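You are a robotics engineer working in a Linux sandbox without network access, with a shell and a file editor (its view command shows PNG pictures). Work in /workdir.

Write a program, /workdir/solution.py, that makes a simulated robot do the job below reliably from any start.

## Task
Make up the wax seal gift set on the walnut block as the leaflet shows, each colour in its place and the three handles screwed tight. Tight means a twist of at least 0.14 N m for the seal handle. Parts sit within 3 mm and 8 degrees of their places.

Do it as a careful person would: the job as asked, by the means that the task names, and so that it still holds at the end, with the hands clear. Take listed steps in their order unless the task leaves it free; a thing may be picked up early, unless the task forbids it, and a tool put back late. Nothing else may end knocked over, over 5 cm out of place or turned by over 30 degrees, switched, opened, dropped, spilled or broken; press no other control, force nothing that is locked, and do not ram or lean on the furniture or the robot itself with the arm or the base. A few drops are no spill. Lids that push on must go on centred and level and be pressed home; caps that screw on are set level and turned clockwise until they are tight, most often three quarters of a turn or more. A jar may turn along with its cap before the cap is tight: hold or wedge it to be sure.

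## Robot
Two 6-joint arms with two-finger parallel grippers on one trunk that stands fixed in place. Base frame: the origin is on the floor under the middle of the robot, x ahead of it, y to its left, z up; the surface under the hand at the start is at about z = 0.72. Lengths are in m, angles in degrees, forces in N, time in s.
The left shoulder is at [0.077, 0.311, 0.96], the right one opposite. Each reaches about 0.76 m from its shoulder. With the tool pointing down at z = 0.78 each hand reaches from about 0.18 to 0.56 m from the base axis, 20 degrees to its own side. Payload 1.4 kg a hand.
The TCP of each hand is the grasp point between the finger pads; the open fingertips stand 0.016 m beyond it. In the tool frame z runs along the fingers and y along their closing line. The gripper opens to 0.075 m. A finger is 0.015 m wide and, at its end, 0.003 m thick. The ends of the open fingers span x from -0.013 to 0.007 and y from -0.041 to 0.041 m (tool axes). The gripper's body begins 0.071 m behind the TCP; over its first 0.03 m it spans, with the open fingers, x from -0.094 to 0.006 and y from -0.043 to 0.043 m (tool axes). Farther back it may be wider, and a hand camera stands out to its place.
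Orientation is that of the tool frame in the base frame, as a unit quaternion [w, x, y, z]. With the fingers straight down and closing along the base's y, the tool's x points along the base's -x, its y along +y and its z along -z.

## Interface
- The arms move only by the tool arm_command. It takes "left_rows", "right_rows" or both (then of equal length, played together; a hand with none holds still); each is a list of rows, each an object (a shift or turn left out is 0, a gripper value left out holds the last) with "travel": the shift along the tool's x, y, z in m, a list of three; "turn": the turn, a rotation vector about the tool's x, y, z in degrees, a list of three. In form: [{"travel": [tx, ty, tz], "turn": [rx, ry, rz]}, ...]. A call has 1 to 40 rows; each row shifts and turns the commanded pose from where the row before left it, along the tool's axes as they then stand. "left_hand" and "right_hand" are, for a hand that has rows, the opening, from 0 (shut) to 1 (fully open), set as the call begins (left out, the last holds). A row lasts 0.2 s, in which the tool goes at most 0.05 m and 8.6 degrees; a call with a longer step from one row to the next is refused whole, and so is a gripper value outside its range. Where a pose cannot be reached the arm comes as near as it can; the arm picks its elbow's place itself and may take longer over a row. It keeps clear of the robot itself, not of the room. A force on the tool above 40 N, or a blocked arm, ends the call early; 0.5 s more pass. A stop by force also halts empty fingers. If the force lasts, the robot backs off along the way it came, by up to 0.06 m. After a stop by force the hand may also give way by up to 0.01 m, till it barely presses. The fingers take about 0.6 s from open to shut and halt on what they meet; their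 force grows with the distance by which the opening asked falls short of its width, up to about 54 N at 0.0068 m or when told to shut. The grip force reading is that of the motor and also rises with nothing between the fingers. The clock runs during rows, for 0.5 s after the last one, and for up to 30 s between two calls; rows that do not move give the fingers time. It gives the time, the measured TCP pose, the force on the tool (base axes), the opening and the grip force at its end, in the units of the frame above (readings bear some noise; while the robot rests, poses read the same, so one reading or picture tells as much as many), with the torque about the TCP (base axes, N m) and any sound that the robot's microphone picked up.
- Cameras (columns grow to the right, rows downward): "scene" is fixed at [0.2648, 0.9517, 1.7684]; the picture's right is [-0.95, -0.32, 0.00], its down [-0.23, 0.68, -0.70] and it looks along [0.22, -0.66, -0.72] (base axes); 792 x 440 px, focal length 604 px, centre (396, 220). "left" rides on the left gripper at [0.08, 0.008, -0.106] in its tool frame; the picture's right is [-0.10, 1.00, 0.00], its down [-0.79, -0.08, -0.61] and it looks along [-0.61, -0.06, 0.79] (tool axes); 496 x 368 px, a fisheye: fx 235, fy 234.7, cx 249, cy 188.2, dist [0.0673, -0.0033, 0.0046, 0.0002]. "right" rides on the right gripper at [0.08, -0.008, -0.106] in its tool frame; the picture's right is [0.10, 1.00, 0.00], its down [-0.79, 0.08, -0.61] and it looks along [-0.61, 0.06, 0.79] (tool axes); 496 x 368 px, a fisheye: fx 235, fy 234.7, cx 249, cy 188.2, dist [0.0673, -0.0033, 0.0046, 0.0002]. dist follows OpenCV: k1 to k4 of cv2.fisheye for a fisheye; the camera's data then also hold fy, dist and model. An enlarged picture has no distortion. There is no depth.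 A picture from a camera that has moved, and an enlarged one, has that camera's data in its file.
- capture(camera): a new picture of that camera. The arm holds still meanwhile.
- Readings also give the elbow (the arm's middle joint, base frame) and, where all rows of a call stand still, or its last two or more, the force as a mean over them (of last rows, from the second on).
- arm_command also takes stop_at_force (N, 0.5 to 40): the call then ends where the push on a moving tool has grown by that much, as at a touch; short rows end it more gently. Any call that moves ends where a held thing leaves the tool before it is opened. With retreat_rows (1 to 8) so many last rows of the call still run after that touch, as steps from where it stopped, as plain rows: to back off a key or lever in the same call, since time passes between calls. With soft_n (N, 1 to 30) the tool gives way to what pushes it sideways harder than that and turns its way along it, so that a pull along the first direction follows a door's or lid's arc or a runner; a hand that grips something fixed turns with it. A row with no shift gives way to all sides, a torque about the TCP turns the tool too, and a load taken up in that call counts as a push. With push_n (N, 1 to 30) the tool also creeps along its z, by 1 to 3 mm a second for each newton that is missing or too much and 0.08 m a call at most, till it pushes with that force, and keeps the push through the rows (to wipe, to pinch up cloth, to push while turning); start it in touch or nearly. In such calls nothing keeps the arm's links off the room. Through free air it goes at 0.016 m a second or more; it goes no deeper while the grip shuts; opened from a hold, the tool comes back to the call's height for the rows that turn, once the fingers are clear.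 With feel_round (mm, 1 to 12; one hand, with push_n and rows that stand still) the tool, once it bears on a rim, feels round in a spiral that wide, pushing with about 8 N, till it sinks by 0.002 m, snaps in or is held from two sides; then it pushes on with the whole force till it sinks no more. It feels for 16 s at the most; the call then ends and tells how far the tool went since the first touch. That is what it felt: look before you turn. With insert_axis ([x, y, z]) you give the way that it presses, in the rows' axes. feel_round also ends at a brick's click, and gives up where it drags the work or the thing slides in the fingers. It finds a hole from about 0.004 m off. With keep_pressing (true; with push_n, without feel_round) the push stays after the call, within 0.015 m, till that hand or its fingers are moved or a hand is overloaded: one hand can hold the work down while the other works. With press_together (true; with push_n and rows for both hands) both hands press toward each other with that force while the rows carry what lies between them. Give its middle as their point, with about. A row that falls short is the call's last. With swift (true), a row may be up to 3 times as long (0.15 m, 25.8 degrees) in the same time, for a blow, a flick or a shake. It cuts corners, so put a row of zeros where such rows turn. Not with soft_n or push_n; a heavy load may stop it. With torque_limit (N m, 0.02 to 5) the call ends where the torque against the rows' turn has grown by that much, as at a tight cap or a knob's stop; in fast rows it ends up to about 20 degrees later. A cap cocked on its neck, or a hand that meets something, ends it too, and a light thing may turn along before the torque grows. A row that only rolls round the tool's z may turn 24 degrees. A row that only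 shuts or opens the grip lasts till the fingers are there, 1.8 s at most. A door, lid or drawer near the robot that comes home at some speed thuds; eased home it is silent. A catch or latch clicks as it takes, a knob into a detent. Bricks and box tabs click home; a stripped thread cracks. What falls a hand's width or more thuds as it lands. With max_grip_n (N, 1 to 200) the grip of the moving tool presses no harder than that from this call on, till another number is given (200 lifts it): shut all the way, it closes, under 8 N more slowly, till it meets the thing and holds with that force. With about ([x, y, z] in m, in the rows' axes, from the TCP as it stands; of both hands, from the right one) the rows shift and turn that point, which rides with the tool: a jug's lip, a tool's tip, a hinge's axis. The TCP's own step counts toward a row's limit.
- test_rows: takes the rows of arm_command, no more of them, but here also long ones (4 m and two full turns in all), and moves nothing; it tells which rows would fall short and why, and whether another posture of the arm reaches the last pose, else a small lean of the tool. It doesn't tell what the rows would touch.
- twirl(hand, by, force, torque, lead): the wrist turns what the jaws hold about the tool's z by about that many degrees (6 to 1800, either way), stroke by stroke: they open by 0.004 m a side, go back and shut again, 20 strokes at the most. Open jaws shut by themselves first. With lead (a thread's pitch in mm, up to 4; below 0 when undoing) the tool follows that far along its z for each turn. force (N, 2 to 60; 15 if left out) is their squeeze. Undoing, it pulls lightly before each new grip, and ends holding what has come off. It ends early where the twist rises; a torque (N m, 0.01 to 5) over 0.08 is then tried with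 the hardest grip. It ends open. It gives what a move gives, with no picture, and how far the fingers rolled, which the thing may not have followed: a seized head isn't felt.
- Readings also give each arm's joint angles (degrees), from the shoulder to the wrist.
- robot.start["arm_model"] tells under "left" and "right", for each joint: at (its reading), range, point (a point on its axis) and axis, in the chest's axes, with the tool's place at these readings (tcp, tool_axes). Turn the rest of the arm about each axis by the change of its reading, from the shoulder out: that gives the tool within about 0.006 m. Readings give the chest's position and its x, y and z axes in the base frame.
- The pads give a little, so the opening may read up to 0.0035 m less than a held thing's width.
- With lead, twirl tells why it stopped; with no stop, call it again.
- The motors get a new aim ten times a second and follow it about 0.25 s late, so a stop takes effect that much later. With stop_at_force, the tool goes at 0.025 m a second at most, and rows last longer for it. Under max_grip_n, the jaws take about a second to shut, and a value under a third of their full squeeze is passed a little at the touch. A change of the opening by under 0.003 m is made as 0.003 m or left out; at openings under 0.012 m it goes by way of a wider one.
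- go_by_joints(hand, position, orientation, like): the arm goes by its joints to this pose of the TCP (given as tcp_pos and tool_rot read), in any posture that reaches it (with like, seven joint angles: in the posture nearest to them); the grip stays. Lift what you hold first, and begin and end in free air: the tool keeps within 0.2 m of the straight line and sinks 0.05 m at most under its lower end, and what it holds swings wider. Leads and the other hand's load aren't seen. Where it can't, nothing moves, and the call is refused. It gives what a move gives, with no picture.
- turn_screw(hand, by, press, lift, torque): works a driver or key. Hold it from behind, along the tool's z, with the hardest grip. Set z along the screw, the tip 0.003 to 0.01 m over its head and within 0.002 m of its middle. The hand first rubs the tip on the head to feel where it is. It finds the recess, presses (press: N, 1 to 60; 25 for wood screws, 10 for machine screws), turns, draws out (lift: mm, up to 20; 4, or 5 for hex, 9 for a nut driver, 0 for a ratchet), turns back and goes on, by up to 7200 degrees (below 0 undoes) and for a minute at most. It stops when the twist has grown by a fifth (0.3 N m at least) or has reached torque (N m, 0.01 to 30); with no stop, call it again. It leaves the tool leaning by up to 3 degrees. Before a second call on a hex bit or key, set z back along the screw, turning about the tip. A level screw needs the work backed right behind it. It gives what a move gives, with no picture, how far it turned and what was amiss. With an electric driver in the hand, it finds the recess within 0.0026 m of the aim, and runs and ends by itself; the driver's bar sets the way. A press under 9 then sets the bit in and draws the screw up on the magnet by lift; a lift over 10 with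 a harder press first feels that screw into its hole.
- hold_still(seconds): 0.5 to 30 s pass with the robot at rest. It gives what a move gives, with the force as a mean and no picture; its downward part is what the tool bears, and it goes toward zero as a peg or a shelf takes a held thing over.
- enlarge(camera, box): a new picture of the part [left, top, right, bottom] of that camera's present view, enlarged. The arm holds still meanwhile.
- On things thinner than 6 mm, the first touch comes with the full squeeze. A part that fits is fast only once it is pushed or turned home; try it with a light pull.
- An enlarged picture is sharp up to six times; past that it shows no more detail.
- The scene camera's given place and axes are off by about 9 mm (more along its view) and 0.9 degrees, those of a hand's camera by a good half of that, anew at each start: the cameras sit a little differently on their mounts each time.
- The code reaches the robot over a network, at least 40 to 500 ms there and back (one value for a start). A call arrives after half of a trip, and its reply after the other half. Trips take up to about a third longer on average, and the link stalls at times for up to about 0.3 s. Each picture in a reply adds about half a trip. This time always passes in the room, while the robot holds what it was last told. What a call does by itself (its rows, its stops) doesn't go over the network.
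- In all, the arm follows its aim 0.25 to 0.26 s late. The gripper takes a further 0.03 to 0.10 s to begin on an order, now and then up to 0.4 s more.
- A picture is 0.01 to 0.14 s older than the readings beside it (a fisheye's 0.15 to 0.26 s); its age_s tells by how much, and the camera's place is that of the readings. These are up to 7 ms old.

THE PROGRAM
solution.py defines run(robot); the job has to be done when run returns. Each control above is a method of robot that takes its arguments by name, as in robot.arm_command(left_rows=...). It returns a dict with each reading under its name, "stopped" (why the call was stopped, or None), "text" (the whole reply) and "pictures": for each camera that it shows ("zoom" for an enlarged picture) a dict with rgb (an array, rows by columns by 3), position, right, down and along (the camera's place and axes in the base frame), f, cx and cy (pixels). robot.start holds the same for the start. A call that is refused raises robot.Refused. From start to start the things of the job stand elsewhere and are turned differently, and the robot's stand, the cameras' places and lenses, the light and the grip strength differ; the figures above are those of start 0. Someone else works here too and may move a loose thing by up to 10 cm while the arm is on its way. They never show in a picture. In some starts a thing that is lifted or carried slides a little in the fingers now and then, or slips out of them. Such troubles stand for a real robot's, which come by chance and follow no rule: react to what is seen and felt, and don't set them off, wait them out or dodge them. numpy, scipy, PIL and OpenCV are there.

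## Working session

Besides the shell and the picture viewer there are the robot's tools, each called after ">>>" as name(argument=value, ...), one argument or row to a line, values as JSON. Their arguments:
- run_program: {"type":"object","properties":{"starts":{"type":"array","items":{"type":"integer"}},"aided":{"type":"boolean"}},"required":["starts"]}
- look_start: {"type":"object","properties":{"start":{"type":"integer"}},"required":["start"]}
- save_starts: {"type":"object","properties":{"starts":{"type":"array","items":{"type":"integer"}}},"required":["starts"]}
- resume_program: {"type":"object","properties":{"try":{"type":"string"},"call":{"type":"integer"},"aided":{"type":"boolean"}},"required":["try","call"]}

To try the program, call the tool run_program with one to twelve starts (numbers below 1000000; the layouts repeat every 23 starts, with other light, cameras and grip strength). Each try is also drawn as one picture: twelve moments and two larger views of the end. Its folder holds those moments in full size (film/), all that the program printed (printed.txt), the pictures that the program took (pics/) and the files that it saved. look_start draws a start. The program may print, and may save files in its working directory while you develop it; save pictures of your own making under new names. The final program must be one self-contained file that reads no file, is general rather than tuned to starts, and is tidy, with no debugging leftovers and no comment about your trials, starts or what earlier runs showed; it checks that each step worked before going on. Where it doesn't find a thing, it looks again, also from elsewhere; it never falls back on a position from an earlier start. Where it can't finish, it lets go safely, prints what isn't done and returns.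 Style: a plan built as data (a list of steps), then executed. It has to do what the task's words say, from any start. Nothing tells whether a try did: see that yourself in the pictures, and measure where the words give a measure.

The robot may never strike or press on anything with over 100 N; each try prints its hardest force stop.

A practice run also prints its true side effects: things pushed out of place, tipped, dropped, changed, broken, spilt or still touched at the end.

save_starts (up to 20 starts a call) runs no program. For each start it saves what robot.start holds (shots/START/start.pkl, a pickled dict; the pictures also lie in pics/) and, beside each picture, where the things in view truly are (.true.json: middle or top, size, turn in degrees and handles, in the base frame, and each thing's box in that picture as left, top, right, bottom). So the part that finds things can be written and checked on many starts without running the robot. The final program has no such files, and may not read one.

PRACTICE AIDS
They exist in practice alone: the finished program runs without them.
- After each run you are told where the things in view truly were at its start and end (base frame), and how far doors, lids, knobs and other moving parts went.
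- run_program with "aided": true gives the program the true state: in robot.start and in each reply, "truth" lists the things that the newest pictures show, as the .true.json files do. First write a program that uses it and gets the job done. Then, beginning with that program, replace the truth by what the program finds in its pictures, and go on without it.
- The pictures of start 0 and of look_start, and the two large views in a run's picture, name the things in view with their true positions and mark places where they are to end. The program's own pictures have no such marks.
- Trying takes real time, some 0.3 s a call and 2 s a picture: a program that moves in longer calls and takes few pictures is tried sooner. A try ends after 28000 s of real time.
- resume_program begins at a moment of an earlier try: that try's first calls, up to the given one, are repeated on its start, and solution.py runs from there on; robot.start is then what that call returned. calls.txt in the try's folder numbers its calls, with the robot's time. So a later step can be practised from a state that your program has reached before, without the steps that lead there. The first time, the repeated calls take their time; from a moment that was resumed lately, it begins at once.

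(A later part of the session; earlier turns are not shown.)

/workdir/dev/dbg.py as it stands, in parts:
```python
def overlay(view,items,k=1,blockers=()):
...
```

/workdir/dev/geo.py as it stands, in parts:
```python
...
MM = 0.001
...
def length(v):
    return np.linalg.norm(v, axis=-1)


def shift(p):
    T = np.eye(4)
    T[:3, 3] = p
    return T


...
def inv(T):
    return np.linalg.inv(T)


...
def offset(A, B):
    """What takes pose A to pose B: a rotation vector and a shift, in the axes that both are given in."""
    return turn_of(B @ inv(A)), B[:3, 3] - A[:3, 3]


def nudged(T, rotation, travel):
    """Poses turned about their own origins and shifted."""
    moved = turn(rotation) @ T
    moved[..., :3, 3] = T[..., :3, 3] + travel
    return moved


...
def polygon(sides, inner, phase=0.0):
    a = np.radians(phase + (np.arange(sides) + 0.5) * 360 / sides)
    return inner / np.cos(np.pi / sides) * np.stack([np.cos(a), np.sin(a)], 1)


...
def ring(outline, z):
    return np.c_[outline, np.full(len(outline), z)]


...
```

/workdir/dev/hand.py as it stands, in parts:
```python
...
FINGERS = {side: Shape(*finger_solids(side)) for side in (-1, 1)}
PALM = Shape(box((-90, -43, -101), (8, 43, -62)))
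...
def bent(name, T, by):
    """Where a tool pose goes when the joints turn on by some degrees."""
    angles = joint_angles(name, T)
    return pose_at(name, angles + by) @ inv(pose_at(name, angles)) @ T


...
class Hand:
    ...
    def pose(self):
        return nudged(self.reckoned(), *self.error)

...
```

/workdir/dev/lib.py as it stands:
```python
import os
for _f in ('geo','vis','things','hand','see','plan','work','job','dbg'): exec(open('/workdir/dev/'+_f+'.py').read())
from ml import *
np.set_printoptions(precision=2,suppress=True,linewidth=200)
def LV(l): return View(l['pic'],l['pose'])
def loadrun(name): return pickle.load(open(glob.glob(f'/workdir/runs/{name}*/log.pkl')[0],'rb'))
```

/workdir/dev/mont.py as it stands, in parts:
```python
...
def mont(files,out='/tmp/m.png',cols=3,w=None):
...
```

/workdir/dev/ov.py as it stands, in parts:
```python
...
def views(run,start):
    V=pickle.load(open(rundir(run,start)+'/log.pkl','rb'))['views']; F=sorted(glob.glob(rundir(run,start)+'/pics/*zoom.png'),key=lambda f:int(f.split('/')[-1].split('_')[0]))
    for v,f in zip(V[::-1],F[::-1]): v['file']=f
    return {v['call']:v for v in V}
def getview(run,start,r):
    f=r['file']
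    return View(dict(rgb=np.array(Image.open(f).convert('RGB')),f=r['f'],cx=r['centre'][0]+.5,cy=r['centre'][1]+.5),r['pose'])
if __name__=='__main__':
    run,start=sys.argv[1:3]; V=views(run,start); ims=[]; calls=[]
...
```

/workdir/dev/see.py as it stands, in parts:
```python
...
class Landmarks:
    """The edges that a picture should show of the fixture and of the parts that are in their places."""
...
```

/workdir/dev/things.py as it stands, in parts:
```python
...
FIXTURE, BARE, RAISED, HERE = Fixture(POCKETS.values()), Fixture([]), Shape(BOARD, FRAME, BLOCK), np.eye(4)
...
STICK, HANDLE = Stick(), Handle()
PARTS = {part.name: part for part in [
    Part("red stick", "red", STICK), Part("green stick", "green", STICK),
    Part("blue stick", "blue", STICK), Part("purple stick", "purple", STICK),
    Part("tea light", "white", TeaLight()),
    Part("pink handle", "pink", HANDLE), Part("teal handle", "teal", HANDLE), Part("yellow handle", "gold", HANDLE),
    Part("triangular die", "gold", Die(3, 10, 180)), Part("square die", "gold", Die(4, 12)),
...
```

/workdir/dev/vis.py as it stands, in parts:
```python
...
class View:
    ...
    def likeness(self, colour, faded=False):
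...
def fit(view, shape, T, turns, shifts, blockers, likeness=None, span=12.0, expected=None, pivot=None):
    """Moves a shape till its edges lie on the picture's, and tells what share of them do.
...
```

```bash
cd /workdir/dev; cat > c99.py <<'E'
from ov import *
import sys
def replay(run,st,c):
    r=views(run,st)[c]; tool=nudged(r['base']@bent(r['hand'],r['reading'],r['bias']),*r['error'])
    v=getview(run,st,r); v.pose=tool@r['mount']
    fitted=[n for n,_,_ in r['items'] if 'handle' in n and n in r['placed'] and not r['load']]
    placed=[(PARTS[n].form.shape,T) for n,T in r['placed'].items() if n not in fitted]
    bl=[(FINGERS[s],tool@shift(s*Y*r['width']/2)) for s in (-1,1)]+[(PALM,tool)]+[(HANDLE.shape,r['placed'][n]) for n in fitted]
    if r['load']: bl.append((PARTS[r['load'][0]].form.shape,tool@inv(r['load'][1])))
    return r,v,tool,placed,bl
if __name__=='__main__':
  ims=[]
  for c in (797,816):
    r,v,tool,placed,bl=replay(44,22,c); point=r['point']
    span,pale=MM*v.f/length(point-v.eye),v.likeness('pale'); marks=Landmarks(v,FIXTURE,placed,bl,5*MM/span)
    for nm,starts in (('near',[(0, 0, 1.5), (0, 0, 4), *ring(polygon(6, 4), 2)]),('far',[*ring(polygon(9, 9), 2), *ring(polygon(15, 15), 2)])):
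        R=sorted([fit(v,marks,shift(v.pose[:3,:2]@[x,y]*MM),0.8,3,[],pale,max(3,span*mm),HERE,tool[:3,3]) for x,y,mm in starts],key=lambda f:-f[1])
        print(c,nm,*['%.2f %s %s;'%(q,offset(tool,inv(T)@tool)[0].round(1),(offset(tool,inv(T)@tool)[1]*1000).round(1)) for T,q in R[:4]])
    v.pose=r['pose']; ims.append(overlay(v,[(FIXTURE,HERE,(0,255,255))]+[(PARTS[n].form.shape,T,(255,0,255)) for n,T,q in r['items']]))
  mont(ims,cols=2,w=600)
E
OMP_NUM_THREADS=1 python3 c99.py; awk '$1>=809 && $1<=830' ../runs/044_start22/trace.txt | grep -E "loc|gap" | cut -c1-120
```

```text
797 near 0.37 [-1.6  0.8  0.8] [ 1.2 -4.  -0.6]; 0.34 [ 0.1  0.4 -0.1] [ 0.6 -0.   0.1]; 0.34 [ 0.1  0.3 -0.1] [ 0.5 -0.2  0.2]; 0.34 [ 0.1  0.3 -0.1] [ 0.5 -0.1  0.2];
797 far 0.37 [-1.6  0.8  0.8] [ 1.2 -4.  -0.6]; 0.29 [-0.2  0.6  0.4] [-2.4 -2.5 -5.8]; 0.24 [-1.4  0.7  0.8] [-10.1  -2.7  -2.6]; 0.23 [-1.9  1.2  1.2] [-8.6 -2.2 -1.7];
809 1543    loc q0.38 shown0.38 [ 0.  -0.5  0.2] [-1.4  0.2 -0.1]
809 1543   gap 3.9 err [-1.5 -0.2  1.4] F [-0.3, 0.5, 1.6] M [0.01, 0.04, -0.02]
812 1548    loc q0.30 shown0.00 [-0.5 -0.3 -0.4] [ 0.9 -2.6 -2.1]
812 1548   gap 2.3 err [-1.5 -0.2  1.4] F [2.9, 1.9, -0.1] M [0.01, 0.01, 0.0]
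815 1555    loc q0.34 shown0.34 [-0.  -0.3 -0.3] [ 0.8 -2.8 -1.9]
815 1555   gap 3.6 err [-0.7 -3.  -0.4] F [2.2, 1.1, -1.0] M [-0.05, -0.03, -0.03]
820 1566    loc q0.40 shown0.38 [0.3 0.1 0.2] [-2.  -0.5  1.7]
820 1566   gap 3.5 err [-2.  -0.5  1.7] F [-3.3, -2.3, 0.7] M [0.0, 0.05, 0.03]
827 1585    loc q0.40 shown0.38 [0.3 0.  0.2] [-1.6 -0.8  1.3]
827 1585   gap 3.1 err [-1.6 -0.8  1.3] F [-2.4, -1.2, -0.1] M [0.02, 0.03, 0.04]Traceback (most recent call last):
  File "/workdir/dev/c99.py", line 14, in <module>
    r,v,tool,placed,bl=replay(44,22,c); point=r['point']
                       ~~~~~~^^^^^^^^^
  File "/workdir/dev/c99.py", line 4, in replay
    r=views(run,st)[c]; tool=nudged(r['base']@bent(r['hand'],r['reading'],r['bias']),*r['error'])
      ~~~~~~~~~~~~~^^^
KeyError: 816
```

```bash
cd /workdir/runs; for s in 22 160 45; do echo == $s; awk '/STEP 8/{p=1} /STEP 9/{p=0} p' 044_start$s/trace.txt | grep -vE "anchor|settle|lag|loc q|board" | sed -E 's/moved.*TRUE/TRUE/; s/ +/ /g' | cut -c1-190 | head -$([ $s = 160 ] && echo 34 || echo 14); done; echo == 131;  awk '/STEP 7/{p=1} /STEP 8/{p=0} p' 044_start131/trace.txt | grep -vE "anchor|settle|lag" | sed -E 's/moved.*TRUE/TRUE/; s/ +/ /g' | cut -c1-190 | head -18
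```

```text
== 22
230 396 STEP 8 the square die in the square pocket cpu 42
236 411 see square di 0.63 [ 129 -179 -9] t28 TRUE[ 0 0 -1] t28
236 411 take right cost 2.8 w8 open17 lean22 roll-3 skew0 room12
239 418 see square di 0.57 [ 142 -179 -9] t28 TRUE[-13 0 -1] t28
239 418 take right cost -0.9 w8 open17 lean32 roll-3 skew0 room38
245 433 shut w0.0 g39.0 F [3.1, 1.4, -0.5]
245 433 SETBACK the fingers have missed the square die
245 433 RECOVER 
248 437 STEP 8 the square die in the square pocket cpu 50
251 440 see square di 0.66 [ 129 -179 -9] t28 TRUE[ 0 0 -1] t28
251 440 take right cost 1.0 w8 open17 lean39 roll-16 skew0 room31
254 449 see square di 0.53 [ 128 -181 -11] t37 TRUE[1 2 1] t28
254 449 take right cost 2.4 w8 open17 lean35 roll-10 skew0 room38
259 459 shut w6.5 g43.3 F [-2.2, 0.5, 1.1]
== 160
231 427 STEP 8 the square die in the square pocket cpu 41
237 443 see square di 0.68 [ 129 -179 -9] t28 TRUE[ 0 0 -1] t28
237 443 take right cost 2.3 w8 open17 lean22 roll-3 skew0 room14
241 452 see square di 0.59 [ 141 -179 -9] t28 TRUE[-12 0 -1] t28
241 452 take right cost -1.0 w8 open17 lean33 roll-3 skew0 room42
246 466 shut w0.0 g38.0 F [-3.4, -0.4, 1.7]
246 466 SETBACK the fingers have missed the square die
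246 466 RECOVER 
250 472 STEP 8 the square die in the square pocket cpu 49
254 476 see square di 0.61 [ 129 -179 -9] t28 TRUE[ 0 0 -1] t28
254 476 take right cost 5.2 w8 open17 lean22 roll-3 skew0 room14
258 487 see square di 0.60 [ 140 -180 -9] t28 TRUE[-11 1 -1] t28
258 487 take right cost 1.3 w8 open17 lean40 roll-16 skew0 room26
261 496 see square di 0.53 [ 127 -182 -10] t38 TRUE[2 3 0] t28
261 496 take right cost -2.0 w8 open17 lean35 roll-11 skew0 room33
266 507 shut w6.4 g44.4 F [-4.6, -0.3, 1.0]
270 511 fit square die q0.51 at [ 126.3 -186.8 20. ] t28.6 TRUE[ 1 1 -1] t27
270 511 fit square die q0.51 at [ 126.3 -186.8 20. ] t28.6 TRUE[ 1 1 -1] t27
270 511 fit square die q0.51 at [ 126.3 -186.8 20. ] t28.6 chosen TRUE[ 1 1 -1] t27
270 511 put True [ 36. -40. -6.8] r[ 0. 0. 90.]
274 520 fit square die q0.68 at [ 39.4 -43.3 22.1] t2.6 TRUE[-4 3 1] t1
277 524 fit square die q0.70 at [ 32.5 -39.7 4.6] t0.6 TRUE[-4 3 1] t2
279 528 pressed [3.5 1.6 6.3] [ 0.4 -1.5 -0.5] F [-2.0, 0.3, 4.7] M [-0.09, 0.11, 0.0] w6.4
280 528 fit square die q0.78 at [ 40.1 -37.8 -0.2] t1.6 TRUE[-3 2 0] t2
280 528 corner 7.0
283 532 fit square die q0.69 at [ 34.5 -42.5 1. ] t0.6 TRUE[-2 2 0] t1
285 539 pressed [ 3.5 -0.1 7. ] [ 0.1 -1.5 -0.7] F [-2.4, -0.7, 5.0] M [-0.08, 0.08, -0.03] w6.4
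286 539 fit square die q0.80 at [ 39.7 -38.7 0. ] t1.3 TRUE[-3 3 -1] t1
286 539 corner 7.2
289 542 fit square die q0.78 at [ 34.5 -41.3 1.9] t5.2 TRUE[-3 2 1] t1
292 555 pressed [ 2.9 -0.8 5.6] [-0.2 -1.2 -0.7] F [-2.3, -1.0, 4.3] M [-0.09, 0.07, -0.03] w6.2
293 555 fit square die q0.10 at [ 37.2 -39.1 10.8] t1.6 TRUE[ 0 0 -12] t5
293 555 fit square die q0.11 at [ 41.7 -38.4 11.7] t4.9 TRUE[ -4 0 -13] t5
293 555 fit square die q0.10 at [ 37.2 -39.1 10.8] t1.6 chosen TRUE[ 0 0 -12] t5
== 45
223 413 STEP 8 the square die in the square pocket cpu 41
228 428 see square di 0.68 [ 129 -179 -9] t28 TRUE[ 0 0 -1] t28
228 428 take right cost 3.0 w8 open17 lean22 roll-3 skew0 room12
232 436 see square di 0.58 [ 147 -178 -9] t28 TRUE[-18 -1 -1] t28
232 436 take right cost -0.8 w8 open17 lean32 roll-3 skew0 room33
239 454 shut w0.0 g39.1 F [3.3, 1.9, -0.8]
239 454 SETBACK the fingers have missed the square die
239 454 RECOVER 
242 458 STEP 8 the square die in the square pocket cpu 48
245 462 see square di 0.65 [ 129 -179 -9] t28 TRUE[ 0 0 -1] t28
245 462 take right cost 1.0 w8 open17 lean39 roll-16 skew0 room31
249 472 see square di 0.54 [ 128 -181 -11] t37 TRUE[1 2 1] t28
249 472 take right cost 2.4 w8 open17 lean36 roll-10 skew0 room38
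254 483 shut w6.2 g44.7 F [2.7, 0.3, 1.0]
== 131
241 421 STEP 7 the tea light in the round pocket cpu 54
245 426 board q0.63 [0. 0. 0.] [-0. 0.5 0.4]
245 426 see tea light 0.84 [-23 180 -11] t2 TRUE[0 0 0] t0
245 426 take left cost 0.0 w38 open54 lean28 roll-0 skew0 room58
248 431 loc q0.50 shown0.22 [ 0.1 -0.2 0. ] [-2.3 -0.7 0.6]
248 431 see tea light 0.78 [-23 179 -11] t0 TRUE[0 1 0] t0
248 431 take left cost -1.5 w38 open54 lean30 roll-0 skew0 room57
253 442 shut w0.0 g8.0 F [0.7, -0.1, -0.2]
253 442 SETBACK the fingers have missed the tea light
253 442 RECOVER 
256 446 STEP 7 the tea light in the round pocket cpu 55
259 450 board q0.63 [0.1 0. 0.1] [-0. 1. 0.1]
259 450 see 
262 455 loc q0.54 shown0.66 [ 0.1 -0.3 -0.1] [-1. -2.2 -0.2]
262 455 see tea light 0.19 [188 393 -20] t1; tea light 0.81 [ 73 186 -10] t3; tea light 0.17 [257 119 -20] t0; tea light 0.28 [233 204 -20] t1; tea light 0.18 [263 94 -20] t0; triangula 0.30
265 463 board q0.77 [-0.1 -0. -0.1] [-0.5 -1. 0.4]
265 463 see tea light 0.80 [ 74 186 -11] t1 TRUE[-1 0 0] t0
265 463 take left cost 0.2 w38 open54 lean29 roll-0 skew0 room41
```

```bash
cd /workdir/dev && ls && wc -l geo.py vis.py things.py hand.py see.py plan.py work.py job.py && cat work.py
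```

```text
am.py
build.py
c14.py
c15.py
c17.py
c19.py
c20.py
c21.py
c22.py
c23.py
c24.py
c25.py
c26.py
c27.py
c28.py
c28_old.py
c29.py
c30.py
c31.py
c32.py
c33.py
c34.py
c35.py
c36.py
c37.py
c38.py
c39.py
c40.py
c41.py
c42.py
c43.py
c44.py
c45.py
c46.py
c47.py
c48.py
c49.py
c50.py
c51.py
c52.py
c53.py
c54.py
c55.py
c56.py
c57.py
c58.py
c59.py
c60.py
c61.py
c62.py
c63.py
c64.py
c65.py
c66.py
c67.py
c68.py
c69.py
c70.py
c71.py
c72.py
c73.py
c74.pkl
c74.py
c75.py
c76.pkl
c76.py
c77.py
c78.py
c79.py
c80.py
c81.py
c81_30.pkl
c81_31.pkl
c81_h30.pkl
c81_h31.pkl
c82.py
c83.py
c84.py
c85.py
c86.py
c87.py
c88.py
c90.py
c91.py
c92.py
c93.py
c94.py
c95.py
c96.py
c97.py
c98.py
c99.py
dbg.py
e10.py
e11.py
e12.py
e5.py
e7.py
e8.py
err018.pkl
fp.py
geo.py
hand.py
job.py
lib.py
loceval.py
mk.sh
ml.py
mo.py
mont.py
old
ov.py
plan.py
poses018.pkl
poses018b.pkl
rec.py
see.py
sm.sh
sv.py
things.py
tr.py
vis.py
work.py
x1.py
xl.py
  210 geo.py
  150 vis.py
  214 things.py
  281 hand.py
  279 see.py
  220 plan.py
  529 work.py
   54 job.py
 1937 total


# ---------------------------------------------------------------- the work

ON_STUD, SCREWED_HOME, STUD_TOP = 21 * MM, 16 * MM, 25 * MM
PRESS, FARTHER = 5 * MM, (0, 0, 4, 0, -3, 8)
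STROKE_OPENING, STROKE_GRIP, STROKE_PACE, TWIST = 43 * MM, 45, 6, 0.2


def seat_of(pocket):
    return shift(np.r_[np.array(POCKETS[pocket][0]) * MM, -POCKET_DEPTH])


def highest_corner(form, T, goal):
    """How far the underside of a part is above where it belongs, at the most."""
    home = apply(nearest_turn(form, goal, T), form.shape.corners)
    return (apply(T, form.shape.corners) - home)[home[:, 2] < goal[2, 3] + MM, 2].max()


def spiral(radius):
    """Level shifts that wind outward to a radius in mm."""
    return [0.24 * MM * a * np.array([np.cos(a), np.sin(a), 0]) for a in np.sqrt(np.arange(0, (radius / 0.24) ** 2, 11))]


def resting_pose(hand):
    return hand.base @ tool_pose([0.3, 0.45 * SIDE[hand.name], 0.96])


class Bench:
    """The two hands, and what they know of the things on the table."""

    def __init__(self, robot):
        self.hands = [Hand(robot, name) for name in SIDE]
        self.sightings, self.placed, self.upset, self.failed_grips, self.misses = [], {}, set(), [], Counter()

    def fixed(self, but=()):
        return [(PARTS[name].form.shape, T) for name, T in self.placed.items() if name not in but]

    def loose(self, but=None):
        others = [s for s in self.sightings if not (but and s.part is but.part and rivals(s, but))]
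        return [(s.part.form.shape, s.pose) for s in others if s.score > LIKELY]

    def things(self):
        return self.fixed() + self.loose()

    # Getting about

    def travel(self, hand, T, opening=None):
        """Brings a hand to a pose, with the other hand out of the way."""
        for other in self.hands:
            if other is not hand:
                self.park(other)
        self.fly(hand, T, opening)

    def fly(self, hand, T, opening=None):
        """Moves as high over the things as it has to."""
        obstacles, hand.error = Obstacles(self.things()), np.zeros((2, 3))
        paths = [hand.arc(*[shift(Z * max(0, level - P[2, 3])) @ P for P in (hand.pose, T)], T)
                 for level in (-1, 0.06, 0.1, 0.14, 0.19)]
        hand.follow(min(paths, key=lambda path: obstacles.risk(hand, path, max(opening or 0, hand.width))), opening=opening)

    def park(self, hand):
        if not hand.parked:
            self.fly(hand, resting_pose(hand))
            hand.parked = True

    def withdraw(self, hand):
        """Draws a hand back from a thing: upward, or else along its fingers, if that leaves the elbow better bent."""
        up, back = hovering(hand.pose, HOVER), hand.pose @ shift(-HOVER * Z)
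        elbows = [joint_angles(hand.name, hand.as_read(T))[2] for T in (up, back)]
        hand.move(up if hand.room(up) > 5 and elbows[0] > min(elbows[1] - 2, BENT_ELBOW - 7) else back)

    # Looking

    def observe(self, hand, point, radius, doubtful=(), anchor=True, by_board=False):
        """Takes a picture, and corrects the hand's pose by the block and the parts that are surely in their places.

        If asked to, it makes do with the board where the block does not show."""
        view, sure = hand.look(point, radius), [name for name in self.placed if name not in doubtful]
        blockers = hand.gripper() + hand.carried() + self.loose() + self.fixed(but=sure)
        tool, shown = localise(view, hand.pose, point, self.fixed(but=doubtful), blockers)
        if shown:
            hand.correct(tool, anchor=anchor and shown > 0.25)
        elif by_board and (found := orient(view, hand.pose, point, self.fixed(), blockers)):
            hand.correct(*found)
        view.pose, view.shows_block = hand.pose @ hand.mount, shown > 0
        return view

    def search(self, hand, point, radius):
        """Looks for loose parts round a point and brings the sightings up to date."""
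        view, blockers = self.observe(hand, point, radius, by_board=True), hand.gripper() + self.fixed()
        found = detect(view, [p for p in PARTS.values() if p.name not in self.placed], blockers, self.sightings)

        def in_plain_view(s):
            corners = apply(s.pose, s.part.form.shape.corners)
            return (length(corners - view.eye).max() < CLOSE + 0.05 and view.shows(view.pixels(corners), 15).all()
                    and view.hidden(corners + 4 * MM * Z, blockers + [(RAISED, HERE)]).mean() < 0.2)

        def worth(s):
            return s.score / (s.distance + 0.3)

        self.sightings = [s for s in self.sightings if not in_plain_view(s)]
        for new in found:
            older = [s for s in self.sightings if s not in found and rivals(s, new)]
            if all(worth(new) > 0.8 * worth(s) for s in older):
                self.sightings = [s for s in self.sightings if s not in older] + [new]
        return found

    def face(self, point, distance, aside=0):
        """Brings the hand that has the best view of a point there."""
        things, options = self.fixed() + [(RAISED, HERE)], []
        things = [(shape, T) for shape, T in things if shape.distance(apply(inv(T), point)) > 0]
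        obstacles = Obstacles(self.things())
        for hand in self.hands:
            across = max(0, -SIDE[hand.name] * apply(inv(hand.base), point)[1])
            for cost, T in hand.vantages(point, distance, aside):
                eye = (T @ hand.mount)[:3, 3]
                cost += any(shape.entry(apply(inv(P), eye), apply(inv(P), point[None])) < 0.9 for shape, P in things)
                cost += 10 * obstacles.risk_at(T, hand.width) + 0.3 * hand.parked + 3 * across
                options.append((cost, hand, T))
        if not options:
            return None
        _, hand, T = min(options, key=lambda o: o[0])
        self.travel(hand, T)
        return hand

    def look_at(self, point, distance, radius, aside=0):
        hand = self.face(point, distance, aside)
        return self.search(hand, point, radius) if hand else []

    def take_bearings(self, hand, point, distance, aside):
        """Searches a picture for the whole block, and tells whether the hand has learnt from it."""
        for _, T in hand.vantages(point, distance, aside)[:1]:
            hand.follow(hand.arc(T))
            view = hand.look(point, 0.19)
            block, score = max((fit(view, FIXTURE, T, 3, 10, hand.gripper(), view.likeness("pale"), 14)
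                                for T in search_block(view, point)), key=lambda f: f[1])
            if score > 0.45 and (not hand.anchors or alike(block, HERE, 60, 12)):
                tool = inv(block) @ hand.pose
                if not hand.anchors:
                    hand.base = inv(shift(block[:3, 3]) @ turn(Z * bearing(block[:3, 0])))
                hand.correct(tool)
                hand.error = np.zeros((2, 3))
                return True
        return False

    def find_block(self):
        """Each hand finds how its camera sits, and sees the block from several sides."""
        for hand in self.hands:
            hand.follow(hand.arc(resting_pose(hand)), opening=FULL_OPENING)
        for hand in self.hands:
            calibrated = bool(hand.anchors) or hand.calibrate()
            for x, y, aside in ((0.54, 0.03, 0), (0.54, 0.03, 20), (0.5, 0.2, 0), (0.5, -0.12, 0), (0.38, 0.03, 0)):
                point = np.array([x, y * SIDE[hand.name], 0.72 - TABLE])
                if not calibrated:
                    hand.follow(hand.arc(tool_pose([0.35, point[1] + 0.15 * SIDE[hand.name], 0.96], aside)))
                    calibrated = hand.calibrate()
                if calibrated and not hand.anchors:
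                    self.take_bearings(hand, point, 0.42, aside)
            if not hand.anchors:
                raise Setback("the block was not found")
            for distance, aside in ((0.32, 35), (0.32, -35), (0.25, 0)):
                self.take_bearings(hand, np.zeros(3), distance, aside * SIDE[hand.name])
            self.park(hand)

    def survey(self, aside=0):
        for x, y in ((0.11, 0.13), (0.11, 0.39), (-0.16, 0.39), (-0.16, 0.13),
                     (-0.16, -0.13), (-0.16, -0.39), (0.11, -0.39), (0.11, -0.13)):
            self.look_at(np.array([x, y, -15 * MM]), 0.36, 0.165, aside)

    def find(self, part):
        """Looks closely wherever a part may be, from several sides, till it is seen well."""
        for aside, enough in ((0, 0.38), (35, 0.32), (-35, 0.26)):
            tried = []
            if aside:
                self.survey(aside / 2)
            for _ in range(5):
                leads = [s for s in self.sightings if s.part.colour == part.colour
                         and all(length(middle_of(s.part, s.pose) - p) > 0.03 for p in tried)]
                if not leads:
                    break
                lead = max(leads, key=lambda s: s.score + 1 if s.part is part else s.distance - s.score)
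                spot = middle_of(lead.part, lead.pose)
                found = self.look_at(spot, 0.2, 0.06 if lead.score > LIKELY else 0.12, aside)
                good = [s for s in found if s.part is part and s.score > enough]
                if good:
                    return max(good, key=lambda s: s.score)
                near = [s for s in found if s.part.colour == part.colour and length(middle_of(s.part, s.pose) - spot) < 0.03]
                if not any(s.score > LIKELY for s in near):
                    self.look_at(spot, 0.34, 0.17, aside)
                tried.append(spot)
        raise Setback(f"the {part.name} was not found")

    def watch(self, hand, spot=None, first=False):
        """Looks how the part sits in the fingers, and tells its pose. Over a spot of the block, the block has to show too."""
        part, hold, _ = hand.load
        view = self.observe(hand, middle_of(part, hand.pose @ inv(hold)) if spot is None else spot, part.form.shape.radius + 0.03)
        if spot is not None and not view.shows_block:
            raise Setback(f"the block does not show under the {part.name}")
        T, score = in_fingers(view, part, hand.pose @ inv(hold), hand.pose, hand.gripper() + self.fixed(),
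                              firm=part.form is HANDLE and not first)
        if score < 0.22:
            raise Setback(f"the {part.name} does not show in the fingers")
        hand.load = hand.load._replace(hold=inv(T) @ hand.pose)
        return T

    def sits(self, view, hand, name, slack=0):
        """Whether a picture shows a part where it was put."""
        part, goal = PARTS[name], self.placed[name]
        T, score = refit(view, part, goal, hand.gripper() + self.fixed([name]), 3, [1.5, 1.5, 3])
        return score > 0.3 and astray(view, part.form, T, goal) < part.form.play + slack

    def amiss(self, *names, slack=0):
        """The parts that are not in their places, after looks from other sides too where that is in doubt."""
        places = {name: middle_of(PARTS[name], self.placed[name]) for name in names if name in self.placed}
        amiss = []
        for half in (-1, 1):
            doubtful = [name for name in places if places[name][1] * half > 0]
            for aside in (0, 35, -35):
                middle = np.mean([places[name] for name in doubtful], 0) if doubtful else None
                if doubtful and (hand := self.face(middle, 0.24, aside)):
                    view = self.observe(hand, middle, 0.085, doubtful)
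                    doubtful = [name for name in doubtful if not self.sits(view, hand, name, slack)]
            amiss += doubtful
        return amiss

    def check(self, *names):
        """A part that is out of place counts as loose again; a handle, or a die under one, as not yet tight."""
        amiss = self.amiss(*names)
        for name, T in [(name, self.placed[name]) for name in amiss]:
            handles = {other for other, P in self.placed.items() if PARTS[other].form is HANDLE and length(P[:2, 3] - T[:2, 3]) < 0.01}
            self.upset |= handles
            if not handles:
                self.lose(PARTS[name], T)
        if amiss:
            raise Setback(f"not in place: {', '.join(amiss)}")

    def lose(self, part, T):
        """Notes where to look first for a part that is loose."""
        self.placed.pop(part.name, None)
        self.upset.add(part.name)
        middle = middle_of(part, T)
        self.sightings.append(Sighting(part, shift(Z * min(0, 0.03 - GROUND.gap(middle))) @ T, LIKELY, CLOSE))

    # Handling

    def approach(self, part, goal):
        """Brings an open hand over a part, ready for a grip from which there is a way to the goal.

        With every new look it becomes less ready to change over to another grip. A grip from over which the part
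        looks quite different, or does not show, counts as failed."""
        seen, hand, route = self.find(part), None, Route(part.form, goal, self.hands)
        for resolve in (0, 1.5, 3, 6, 9, 12, 15):
            def surcharge(candidate, T):
                failed = sum(3.0 * alike(T, other, 25, 25) for other in self.failed_grips)
                return failed - (0 if candidate is not hand else resolve * alike(hovering(T, HOVER), hand.pose, 20, 14))

            route.obstacles = Obstacles(self.fixed() + self.loose(but=seen))
            take = route.take(seen.pose, surcharge)
            if take.cost == np.inf:
                raise Setback(f"there is no way to grip the {part.name}")
            over = hovering(seen.pose @ take.grip, HOVER)
            if take.hand is hand and alike(over, hand.pose, 20, 14):
                return take, seen, route
            hand = take.hand
            self.travel(hand, over, take.opening)
            found = self.search(hand, middle_of(part, seen.pose), 0.075)
            found = [s for s in found if s.part is part and s.score > max(LIKELY, 0.5 * seen.score)]
            if all(part.form.apart(s.pose, seen.pose) > 60 for s in found):
                self.failed_grips.append(seen.pose @ take.grip)
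            if found:
                seen = max(found, key=lambda s: s.score)
            else:
                self.lose(part, seen.pose)
                seen, hand = self.find(part), None
        raise Setback(f"the {part.name} is not seen the same way twice")

    def scoop(self, hand, form, grip, take):
        """With slanting jaws, sets the lower fingertip on the ground, slides it up to a part and keeps it down."""
        side = -int(np.sign(grip[2, 1]))
        finger = apply(grip @ shift(side * Y * take.opening / 2), FINGERS[side].corners)
        ahead = unit(-side * grip[:3, 1] * [1, 1, 0])
        touching = shift(-Z * (SURFACE.gap(finger).min() + MM)) @ grip
        path = [shift(ahead * mm * MM) @ touching for mm in form.scooping]
        hand.follow(between(hand.pose, path[0], 4 * MM) + path, pressing=True)
        for mm in (3, 5, 7):
            if hand.read("contact_force")[2] < 9:
                hand.follow([shift(-Z * mm * MM) @ path[-1]], pressing=True)

    def draw_near(self, rake, T):
        path = [T @ P for P in rake.path]
        down, up = ([shift(Z * mm * MM) @ P for mm in range(3, 25, 3)] for P in (path[0], path[-1]))
        rake.hand.move(down[-1], 10 * MM)
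        rake.hand.follow(down[::-1] + path + up)

    def pick_up(self, part, goal):
        """Takes a part. Where grips keep missing, it tries farther and nearer, which the camera is least sure of."""
        for _ in range(8):
            take, seen, route = self.approach(part, goal)
            if isinstance(take, Take):
                break
            self.draw_near(take, seen.pose)
        else:
            raise Setback(f"the {part.name} stays out of reach")
        hand, grip = take.hand, seen.pose @ take.grip
        sight = unit(middle_of(part, seen.pose) - (hand.pose @ hand.mount)[:3, 3])
        grip = shift(sight * FARTHER[self.misses[part.name] % len(FARTHER)] * MM) @ grip
        self.failed_grips.append(grip)
        self.misses[part.name] += 1
        hand.move(hovering(grip, 24 * MM), opening=take.opening)
        if take.makeshift and abs(grip[2, 1]) > 0.38:
            self.scoop(hand, part.form, grip, take)
        else:
            hand.move(grip, 5 * MM, stop_at_force=10)
        hand.shut(part.form.squeeze)
        give = part.form.squeeze * PAD_GIVE
        excess = hand.width + give - take.width
        if not -3.5 < excess / MM < (6.5 if take.makeshift else 3.5):
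            raise Setback(f"the fingers have missed the {part.name}")
        hand.load = Load(part, take.hold, take.width + excess / 2)
        self.sightings = [s for s in self.sightings if s.part is not part or (s.score > LIKELY and not rivals(s, seen))]
        hand.move(shift(0.015 * Z) @ hovering(hand.pose, HOVER - 0.015))
        hand.load = Load(part, part.form.as_felt(take.hold, hand.width + give), hand.width + give)
        self.watch(hand, first=True)
        self.failed_grips.pop()
        del self.misses[part.name]
        return take, route

    def release(self, hand):
        hand.open(hand.load.width + 2 * NARROW_GAP + MM)
        self.withdraw(hand)

    def set_down(self, hand, T):
        part, hold, _ = hand.load
        self.travel(hand, shift(Z * 0.04) @ T @ hold)
        with suppress(Setback):
            self.watch(hand)
        hand.move(shift(Z * 0.02) @ T @ hand.load.hold)
        lowest = apply(T, part.form.shape.corners)[:, 2].min()
        hand.move(shift(Z * (TABLE - PRESS - lowest)) @ T @ hand.load.hold, 4 * MM, pressing=True)
        self.release(hand)
        self.lose(part, T)

    def fetch(self, part, goal):
        """Gets a part into a hand in such a way that it can be put at its goal."""
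        for _ in range(5):
            take, route = self.pick_up(part, goal)
            hand = take.hand
            T, arrived = route.put(hand, hand.load.hold, hand.load.width, take.makeshift)
            if T is None:
                raise Setback(f"the {part.name} is held awkwardly")
            if arrived:
                return hand, T
            self.set_down(hand, T)
        raise Setback(f"the {part.name} does not come to lie handily")

    def gather(self):
        """Brings in the handles that lie far off or behind the block, while none stands on it in the arms' way."""
        def awkward(point):
            return remote(self.hands, point) or (point[0] > 0.075 and abs(point[1]) < 0.15)

        for part in [part for part in PARTS.values() if part.form is HANDLE]:
            seen = max((s for s in self.sightings if s.part is part), key=lambda s: s.score, default=None)
            if seen and awkward(middle_of(part, seen.pose)):
                take, route = self.pick_up(part, seat_of("square pocket") @ shift(Z * ON_STUD))
                T, _ = route.put(take.hand, take.hand.load.hold, take.hand.load.width, makeshift=True)
                if T is None:
                    raise Setback(f"there is no place for the {part.name}")
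                self.set_down(take.hand, T)

    def insert(self, hand, goal, depth):
        """Lines the held part up over its goal, where a rim stands this high, and lowers it home.

        A stick that catches on the rim with one end is tried again toward the other. Otherwise a part that catches
        feels round, also nearer and farther, which the camera is least sure of."""
        part, obstacles, spot = hand.load.part, Obstacles(self.things()), middle_of(hand.load.part, goal)
        aside, downhill = np.zeros(3), None

        def above(height):
            return shift(Z * height + aside) @ goal @ hand.load.hold

        self.travel(hand, above(depth + 25 * MM))
        T = self.watch(hand)
        away = unit((spot - (hand.pose @ hand.mount)[:3, 3]) * [1, 1, 0])
        skid = part.form.skid * unit(2 * unit(hand.pose[:3, 2] * [1, 1, 0]) + unit(hand.outward(spot)))
        for farther, radius in ((0, 0), (0, 3), (0, 4.5), (-2, 3), (4, 3), (-2, 4.5)):
            step, radius = (farther * away, radius) if downhill is None else (2 * downhill, 0)
            goal, aside = nearest_turn(part.form, goal, T), aside + step * MM
            if hand.room(above(0)) < 2 or obstacles.crowding(above(depth - MM)[None], *np.full((2, 1), hand.width)) == np.inf:
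                break
            hand.follow([above(depth + mm * MM) for mm in (14, 9, 4)])
            self.watch(hand, spot)
            down = [above(z) for z in np.linspace(depth + 3 * MM, depth - PRESS, 4)]
            hand.follow(down + [shift(p - skid) @ down[-1] for p in spiral(radius)] + [above(-2.5 * MM)], pressing=True)
            T = self.watch(hand, spot)
            if highest_corner(part.form, T, goal) < depth / 2 and length(middle_of(part, T)[:2] - spot[:2]) < 5 * MM:
                return goal
            downhill = -np.sign(T[2, 0] * T[0, 0]) * X if part.form is STICK and abs(T[2, 0]) > 0.03 else None
        if part.form is HANDLE or highest_corner(part.form, T, goal) > depth + 3 * MM:
            raise Setback(f"the {part.name} does not go in")
        return goal

    def put(self, name, goal, depth):
        part = PARTS[name]
        hand, goal = self.fetch(part, goal)
        self.placed[name] = self.insert(hand, goal, depth)
        self.sightings = [s for s in self.sightings if s.part is not part]
        self.release(hand)
        return hand

    def lay(self, name, pocket):
        if name not in self.placed:
            hand, part = self.put(name, seat_of(pocket), POCKET_DEPTH), PARTS[name]
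            view = self.observe(hand, middle_of(part, self.placed[name]), part.form.shape.radius + 0.03, [name])
            if not self.sits(view, hand, name):
                self.check(name)

    def recover(self):
        """After a setback, sets down what is still held and takes the hands out of the things."""
        for hand in self.hands:
            if hand.holding:
                with suppress(Setback):
                    self.put_aside(hand)
            if hand.holding:
                with suppress(Setback):
                    hand.move(shift(Z * (TABLE - hand.pose[2, 3])) @ hand.pose, 5 * MM, stop_at_force=8, pressing=True)
            if hand.load:
                self.lose(hand.load.part, hand.carried()[0][1])
            if hand.anchors and not hand.parked:
                with suppress(Setback):
                    hand.open(max(hand.width + 8 * MM, 15 * MM))
                    self.withdraw(hand)

    def put_aside(self, hand):
        hand.move(shift(Z * 0.03) @ hand.pose)
        part, hold, width = hand.load
        T, _ = Route(part.form, HERE, self.hands, Obstacles(self.things())).put(hand, hold, width, makeshift=True)
        if T is not None:
            self.set_down(hand, T)

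    # Screwing

    def in_sight(self, eye, name, die, radius):
        """Whether the other parts leave a view of where a handle meets its die."""
        joint = apply(self.placed[die], ring(polygon(4, radius), SCREWED_HOME))
        return not concealed(eye, joint, self.fixed([name, die])).any()

    def stroke(self, name, die):
        """The hand and the poses for a long clockwise stroke round a standing handle, with steep fingers if possible."""
        obstacles, options = Obstacles(self.fixed([name]) + self.loose()), []
        bulb = shift(np.r_[self.placed[name][:2, 3], 58 * MM + (ON_STUD + SCREWED_HOME) / 2 - POCKET_DEPTH])
        for hand, lean in product(self.hands, range(10, 56, 5)):
            poses = np.array([bulb @ tool_pose([0, 0, 0], heading, lean) @ shift(-PADS) for heading in range(720, 0, -6)])
            back = poses @ shift(-HOVER * Z)
            elbow = np.minimum(hand.angles(poses), hand.angles(back))[:, 2]
            free = (hand.room(poses) > 12) & (hand.room(back) > 6) & (elbow > BENT_ELBOW + 3)
            free[free] = obstacles.crowding(poses[free], *np.outer([STROKE_OPENING, 27 * MM], np.ones(free.sum()))) < 2.5
            for first, last in np.flatnonzero(np.diff(np.r_[False, free, False])).reshape(-1, 2):
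                spare = max(0, last - first - 25) // 2
                run = poses[first + spare:last - spare]
                while len(run) and not self.in_sight((run[-1] @ hand.mount)[:3, 3], name, die, 11 * MM):
                    run = run[:-1]
                options += [(min(len(run), 25) - np.interp(lean, [0, 40, 55], [0, 5, 16]), hand, run)] * int(len(run) > 5)
        if not options:
            raise Setback(f"there is no room to turn the {name}")
        return max(options, key=lambda o: o[0])[1:]

    def examine(self, hand, name, die):
        """Looks how far a handle has gone down on its die, unless another part is in the way."""
        seat, blockers = self.placed[die], hand.gripper() + self.fixed([name, die])
        view = self.observe(hand, seat[:3, 3] + 0.03 * Z, 0.06, [name], anchor=False)
        if self.in_sight(view.eye, name, die, 6 * MM):
            D, _ = refit(view, PARTS[die], seat, blockers + [(HANDLE.shape, self.placed[name])], 4, [0.7, 0.7, 3], np.zeros(3))
            H, score = refit(view, PARTS[name], D @ inv(seat) @ self.placed[name], blockers, 3, [0.4, 0.4, 3], np.zeros(3))
            if score < LIKELY:
                raise Setback(f"the {name} does not show on its die")
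            self.placed[name] = seat @ shift(Z * np.clip((inv(D) @ H)[2, 3], SCREWED_HOME, ON_STUD))

    def is_down(self, name, die):
        return self.placed[name][2, 3] - self.placed[die][2, 3] < SCREWED_HOME + 1.5 * MM

    def rehearse(self, hand, poses, name, die):
        """Goes backward along a stroke with open fingers, and tells the poses to aim at so as to follow it truly."""
        self.travel(hand, poses[-1] @ shift(-HOVER * Z), STROKE_OPENING)
        self.examine(hand, name, die)
        marks, errors = [len(poses) - 1, len(poses) // 2, 0], []
        for last, mark in zip(marks[:1] + marks, marks):
            hand.follow(between(hand.pose, poses[last], 10 * MM) + list(poses[mark:last][::-1]), STROKE_PACE)
            self.examine(hand, name, die)
            errors.append(hand.error)
        errors = interp1d(marks, errors, axis=0)(range(len(poses)))
        return np.array([nudged(T, *-error) for T, error in zip(poses, errors)])

    def twist(self, hand, poses, piece):
        """Turns through a stroke piece by piece, and tells how far it got and whether the handle withstood."""
        for end in range(piece, len(poses) + piece - 1, piece):
            hand.follow(shift(-Z * PRESS) @ poses[end - piece + 1:end + 1], STROKE_PACE, pressing=True)
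            if hand.read("wrist_torque")[2] > TWIST:
                return end, True
        return len(poses), False

    def screw_on(self, name, die):
        """Sets a handle on its die's stud and turns it stroke by stroke, till it has twice withstood the twist."""
        if self.amiss(name, slack=6 * MM):
            self.lose(PARTS[name], self.placed[name])
            self.check(die)
        if die not in self.placed:
            raise Setback(f"the {die} is not in its pocket")
        if name not in self.placed:
            self.put(name, self.placed[die] @ shift(Z * ON_STUD), STUD_TOP - ON_STUD)
        hand, poses = self.stroke(name, die)
        poses, stops, turned = self.rehearse(hand, poses, name, die), 0, 0
        while turned < 3000 and stops < 4:
            hand.error = np.zeros((2, 3))
            hand.shut(STROKE_GRIP if turned < 2000 else 200)
            if abs(hand.width - 26 * MM) > 3 * MM:
                raise Setback(f"the fingers have missed the {name}")
            end, withstood = self.twist(hand, poses, 5 if stops or self.is_down(name, die) else len(poses))
            hand.open(STROKE_OPENING)
            self.examine(hand, name, die)
            stops, turned = (stops + 1) * withstood, turned + 6 * end
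            if stops > 1 and self.is_down(name, die):
                self.placed[name] = self.placed[die] @ shift(Z * SCREWED_HOME)
                with suppress(Setback):
                    self.withdraw(hand)
                return
            hand.error = np.zeros((2, 3))
            hand.follow(poses[end::-1], STROKE_PACE)
        raise Setback(f"the {name} does not get tight")
```

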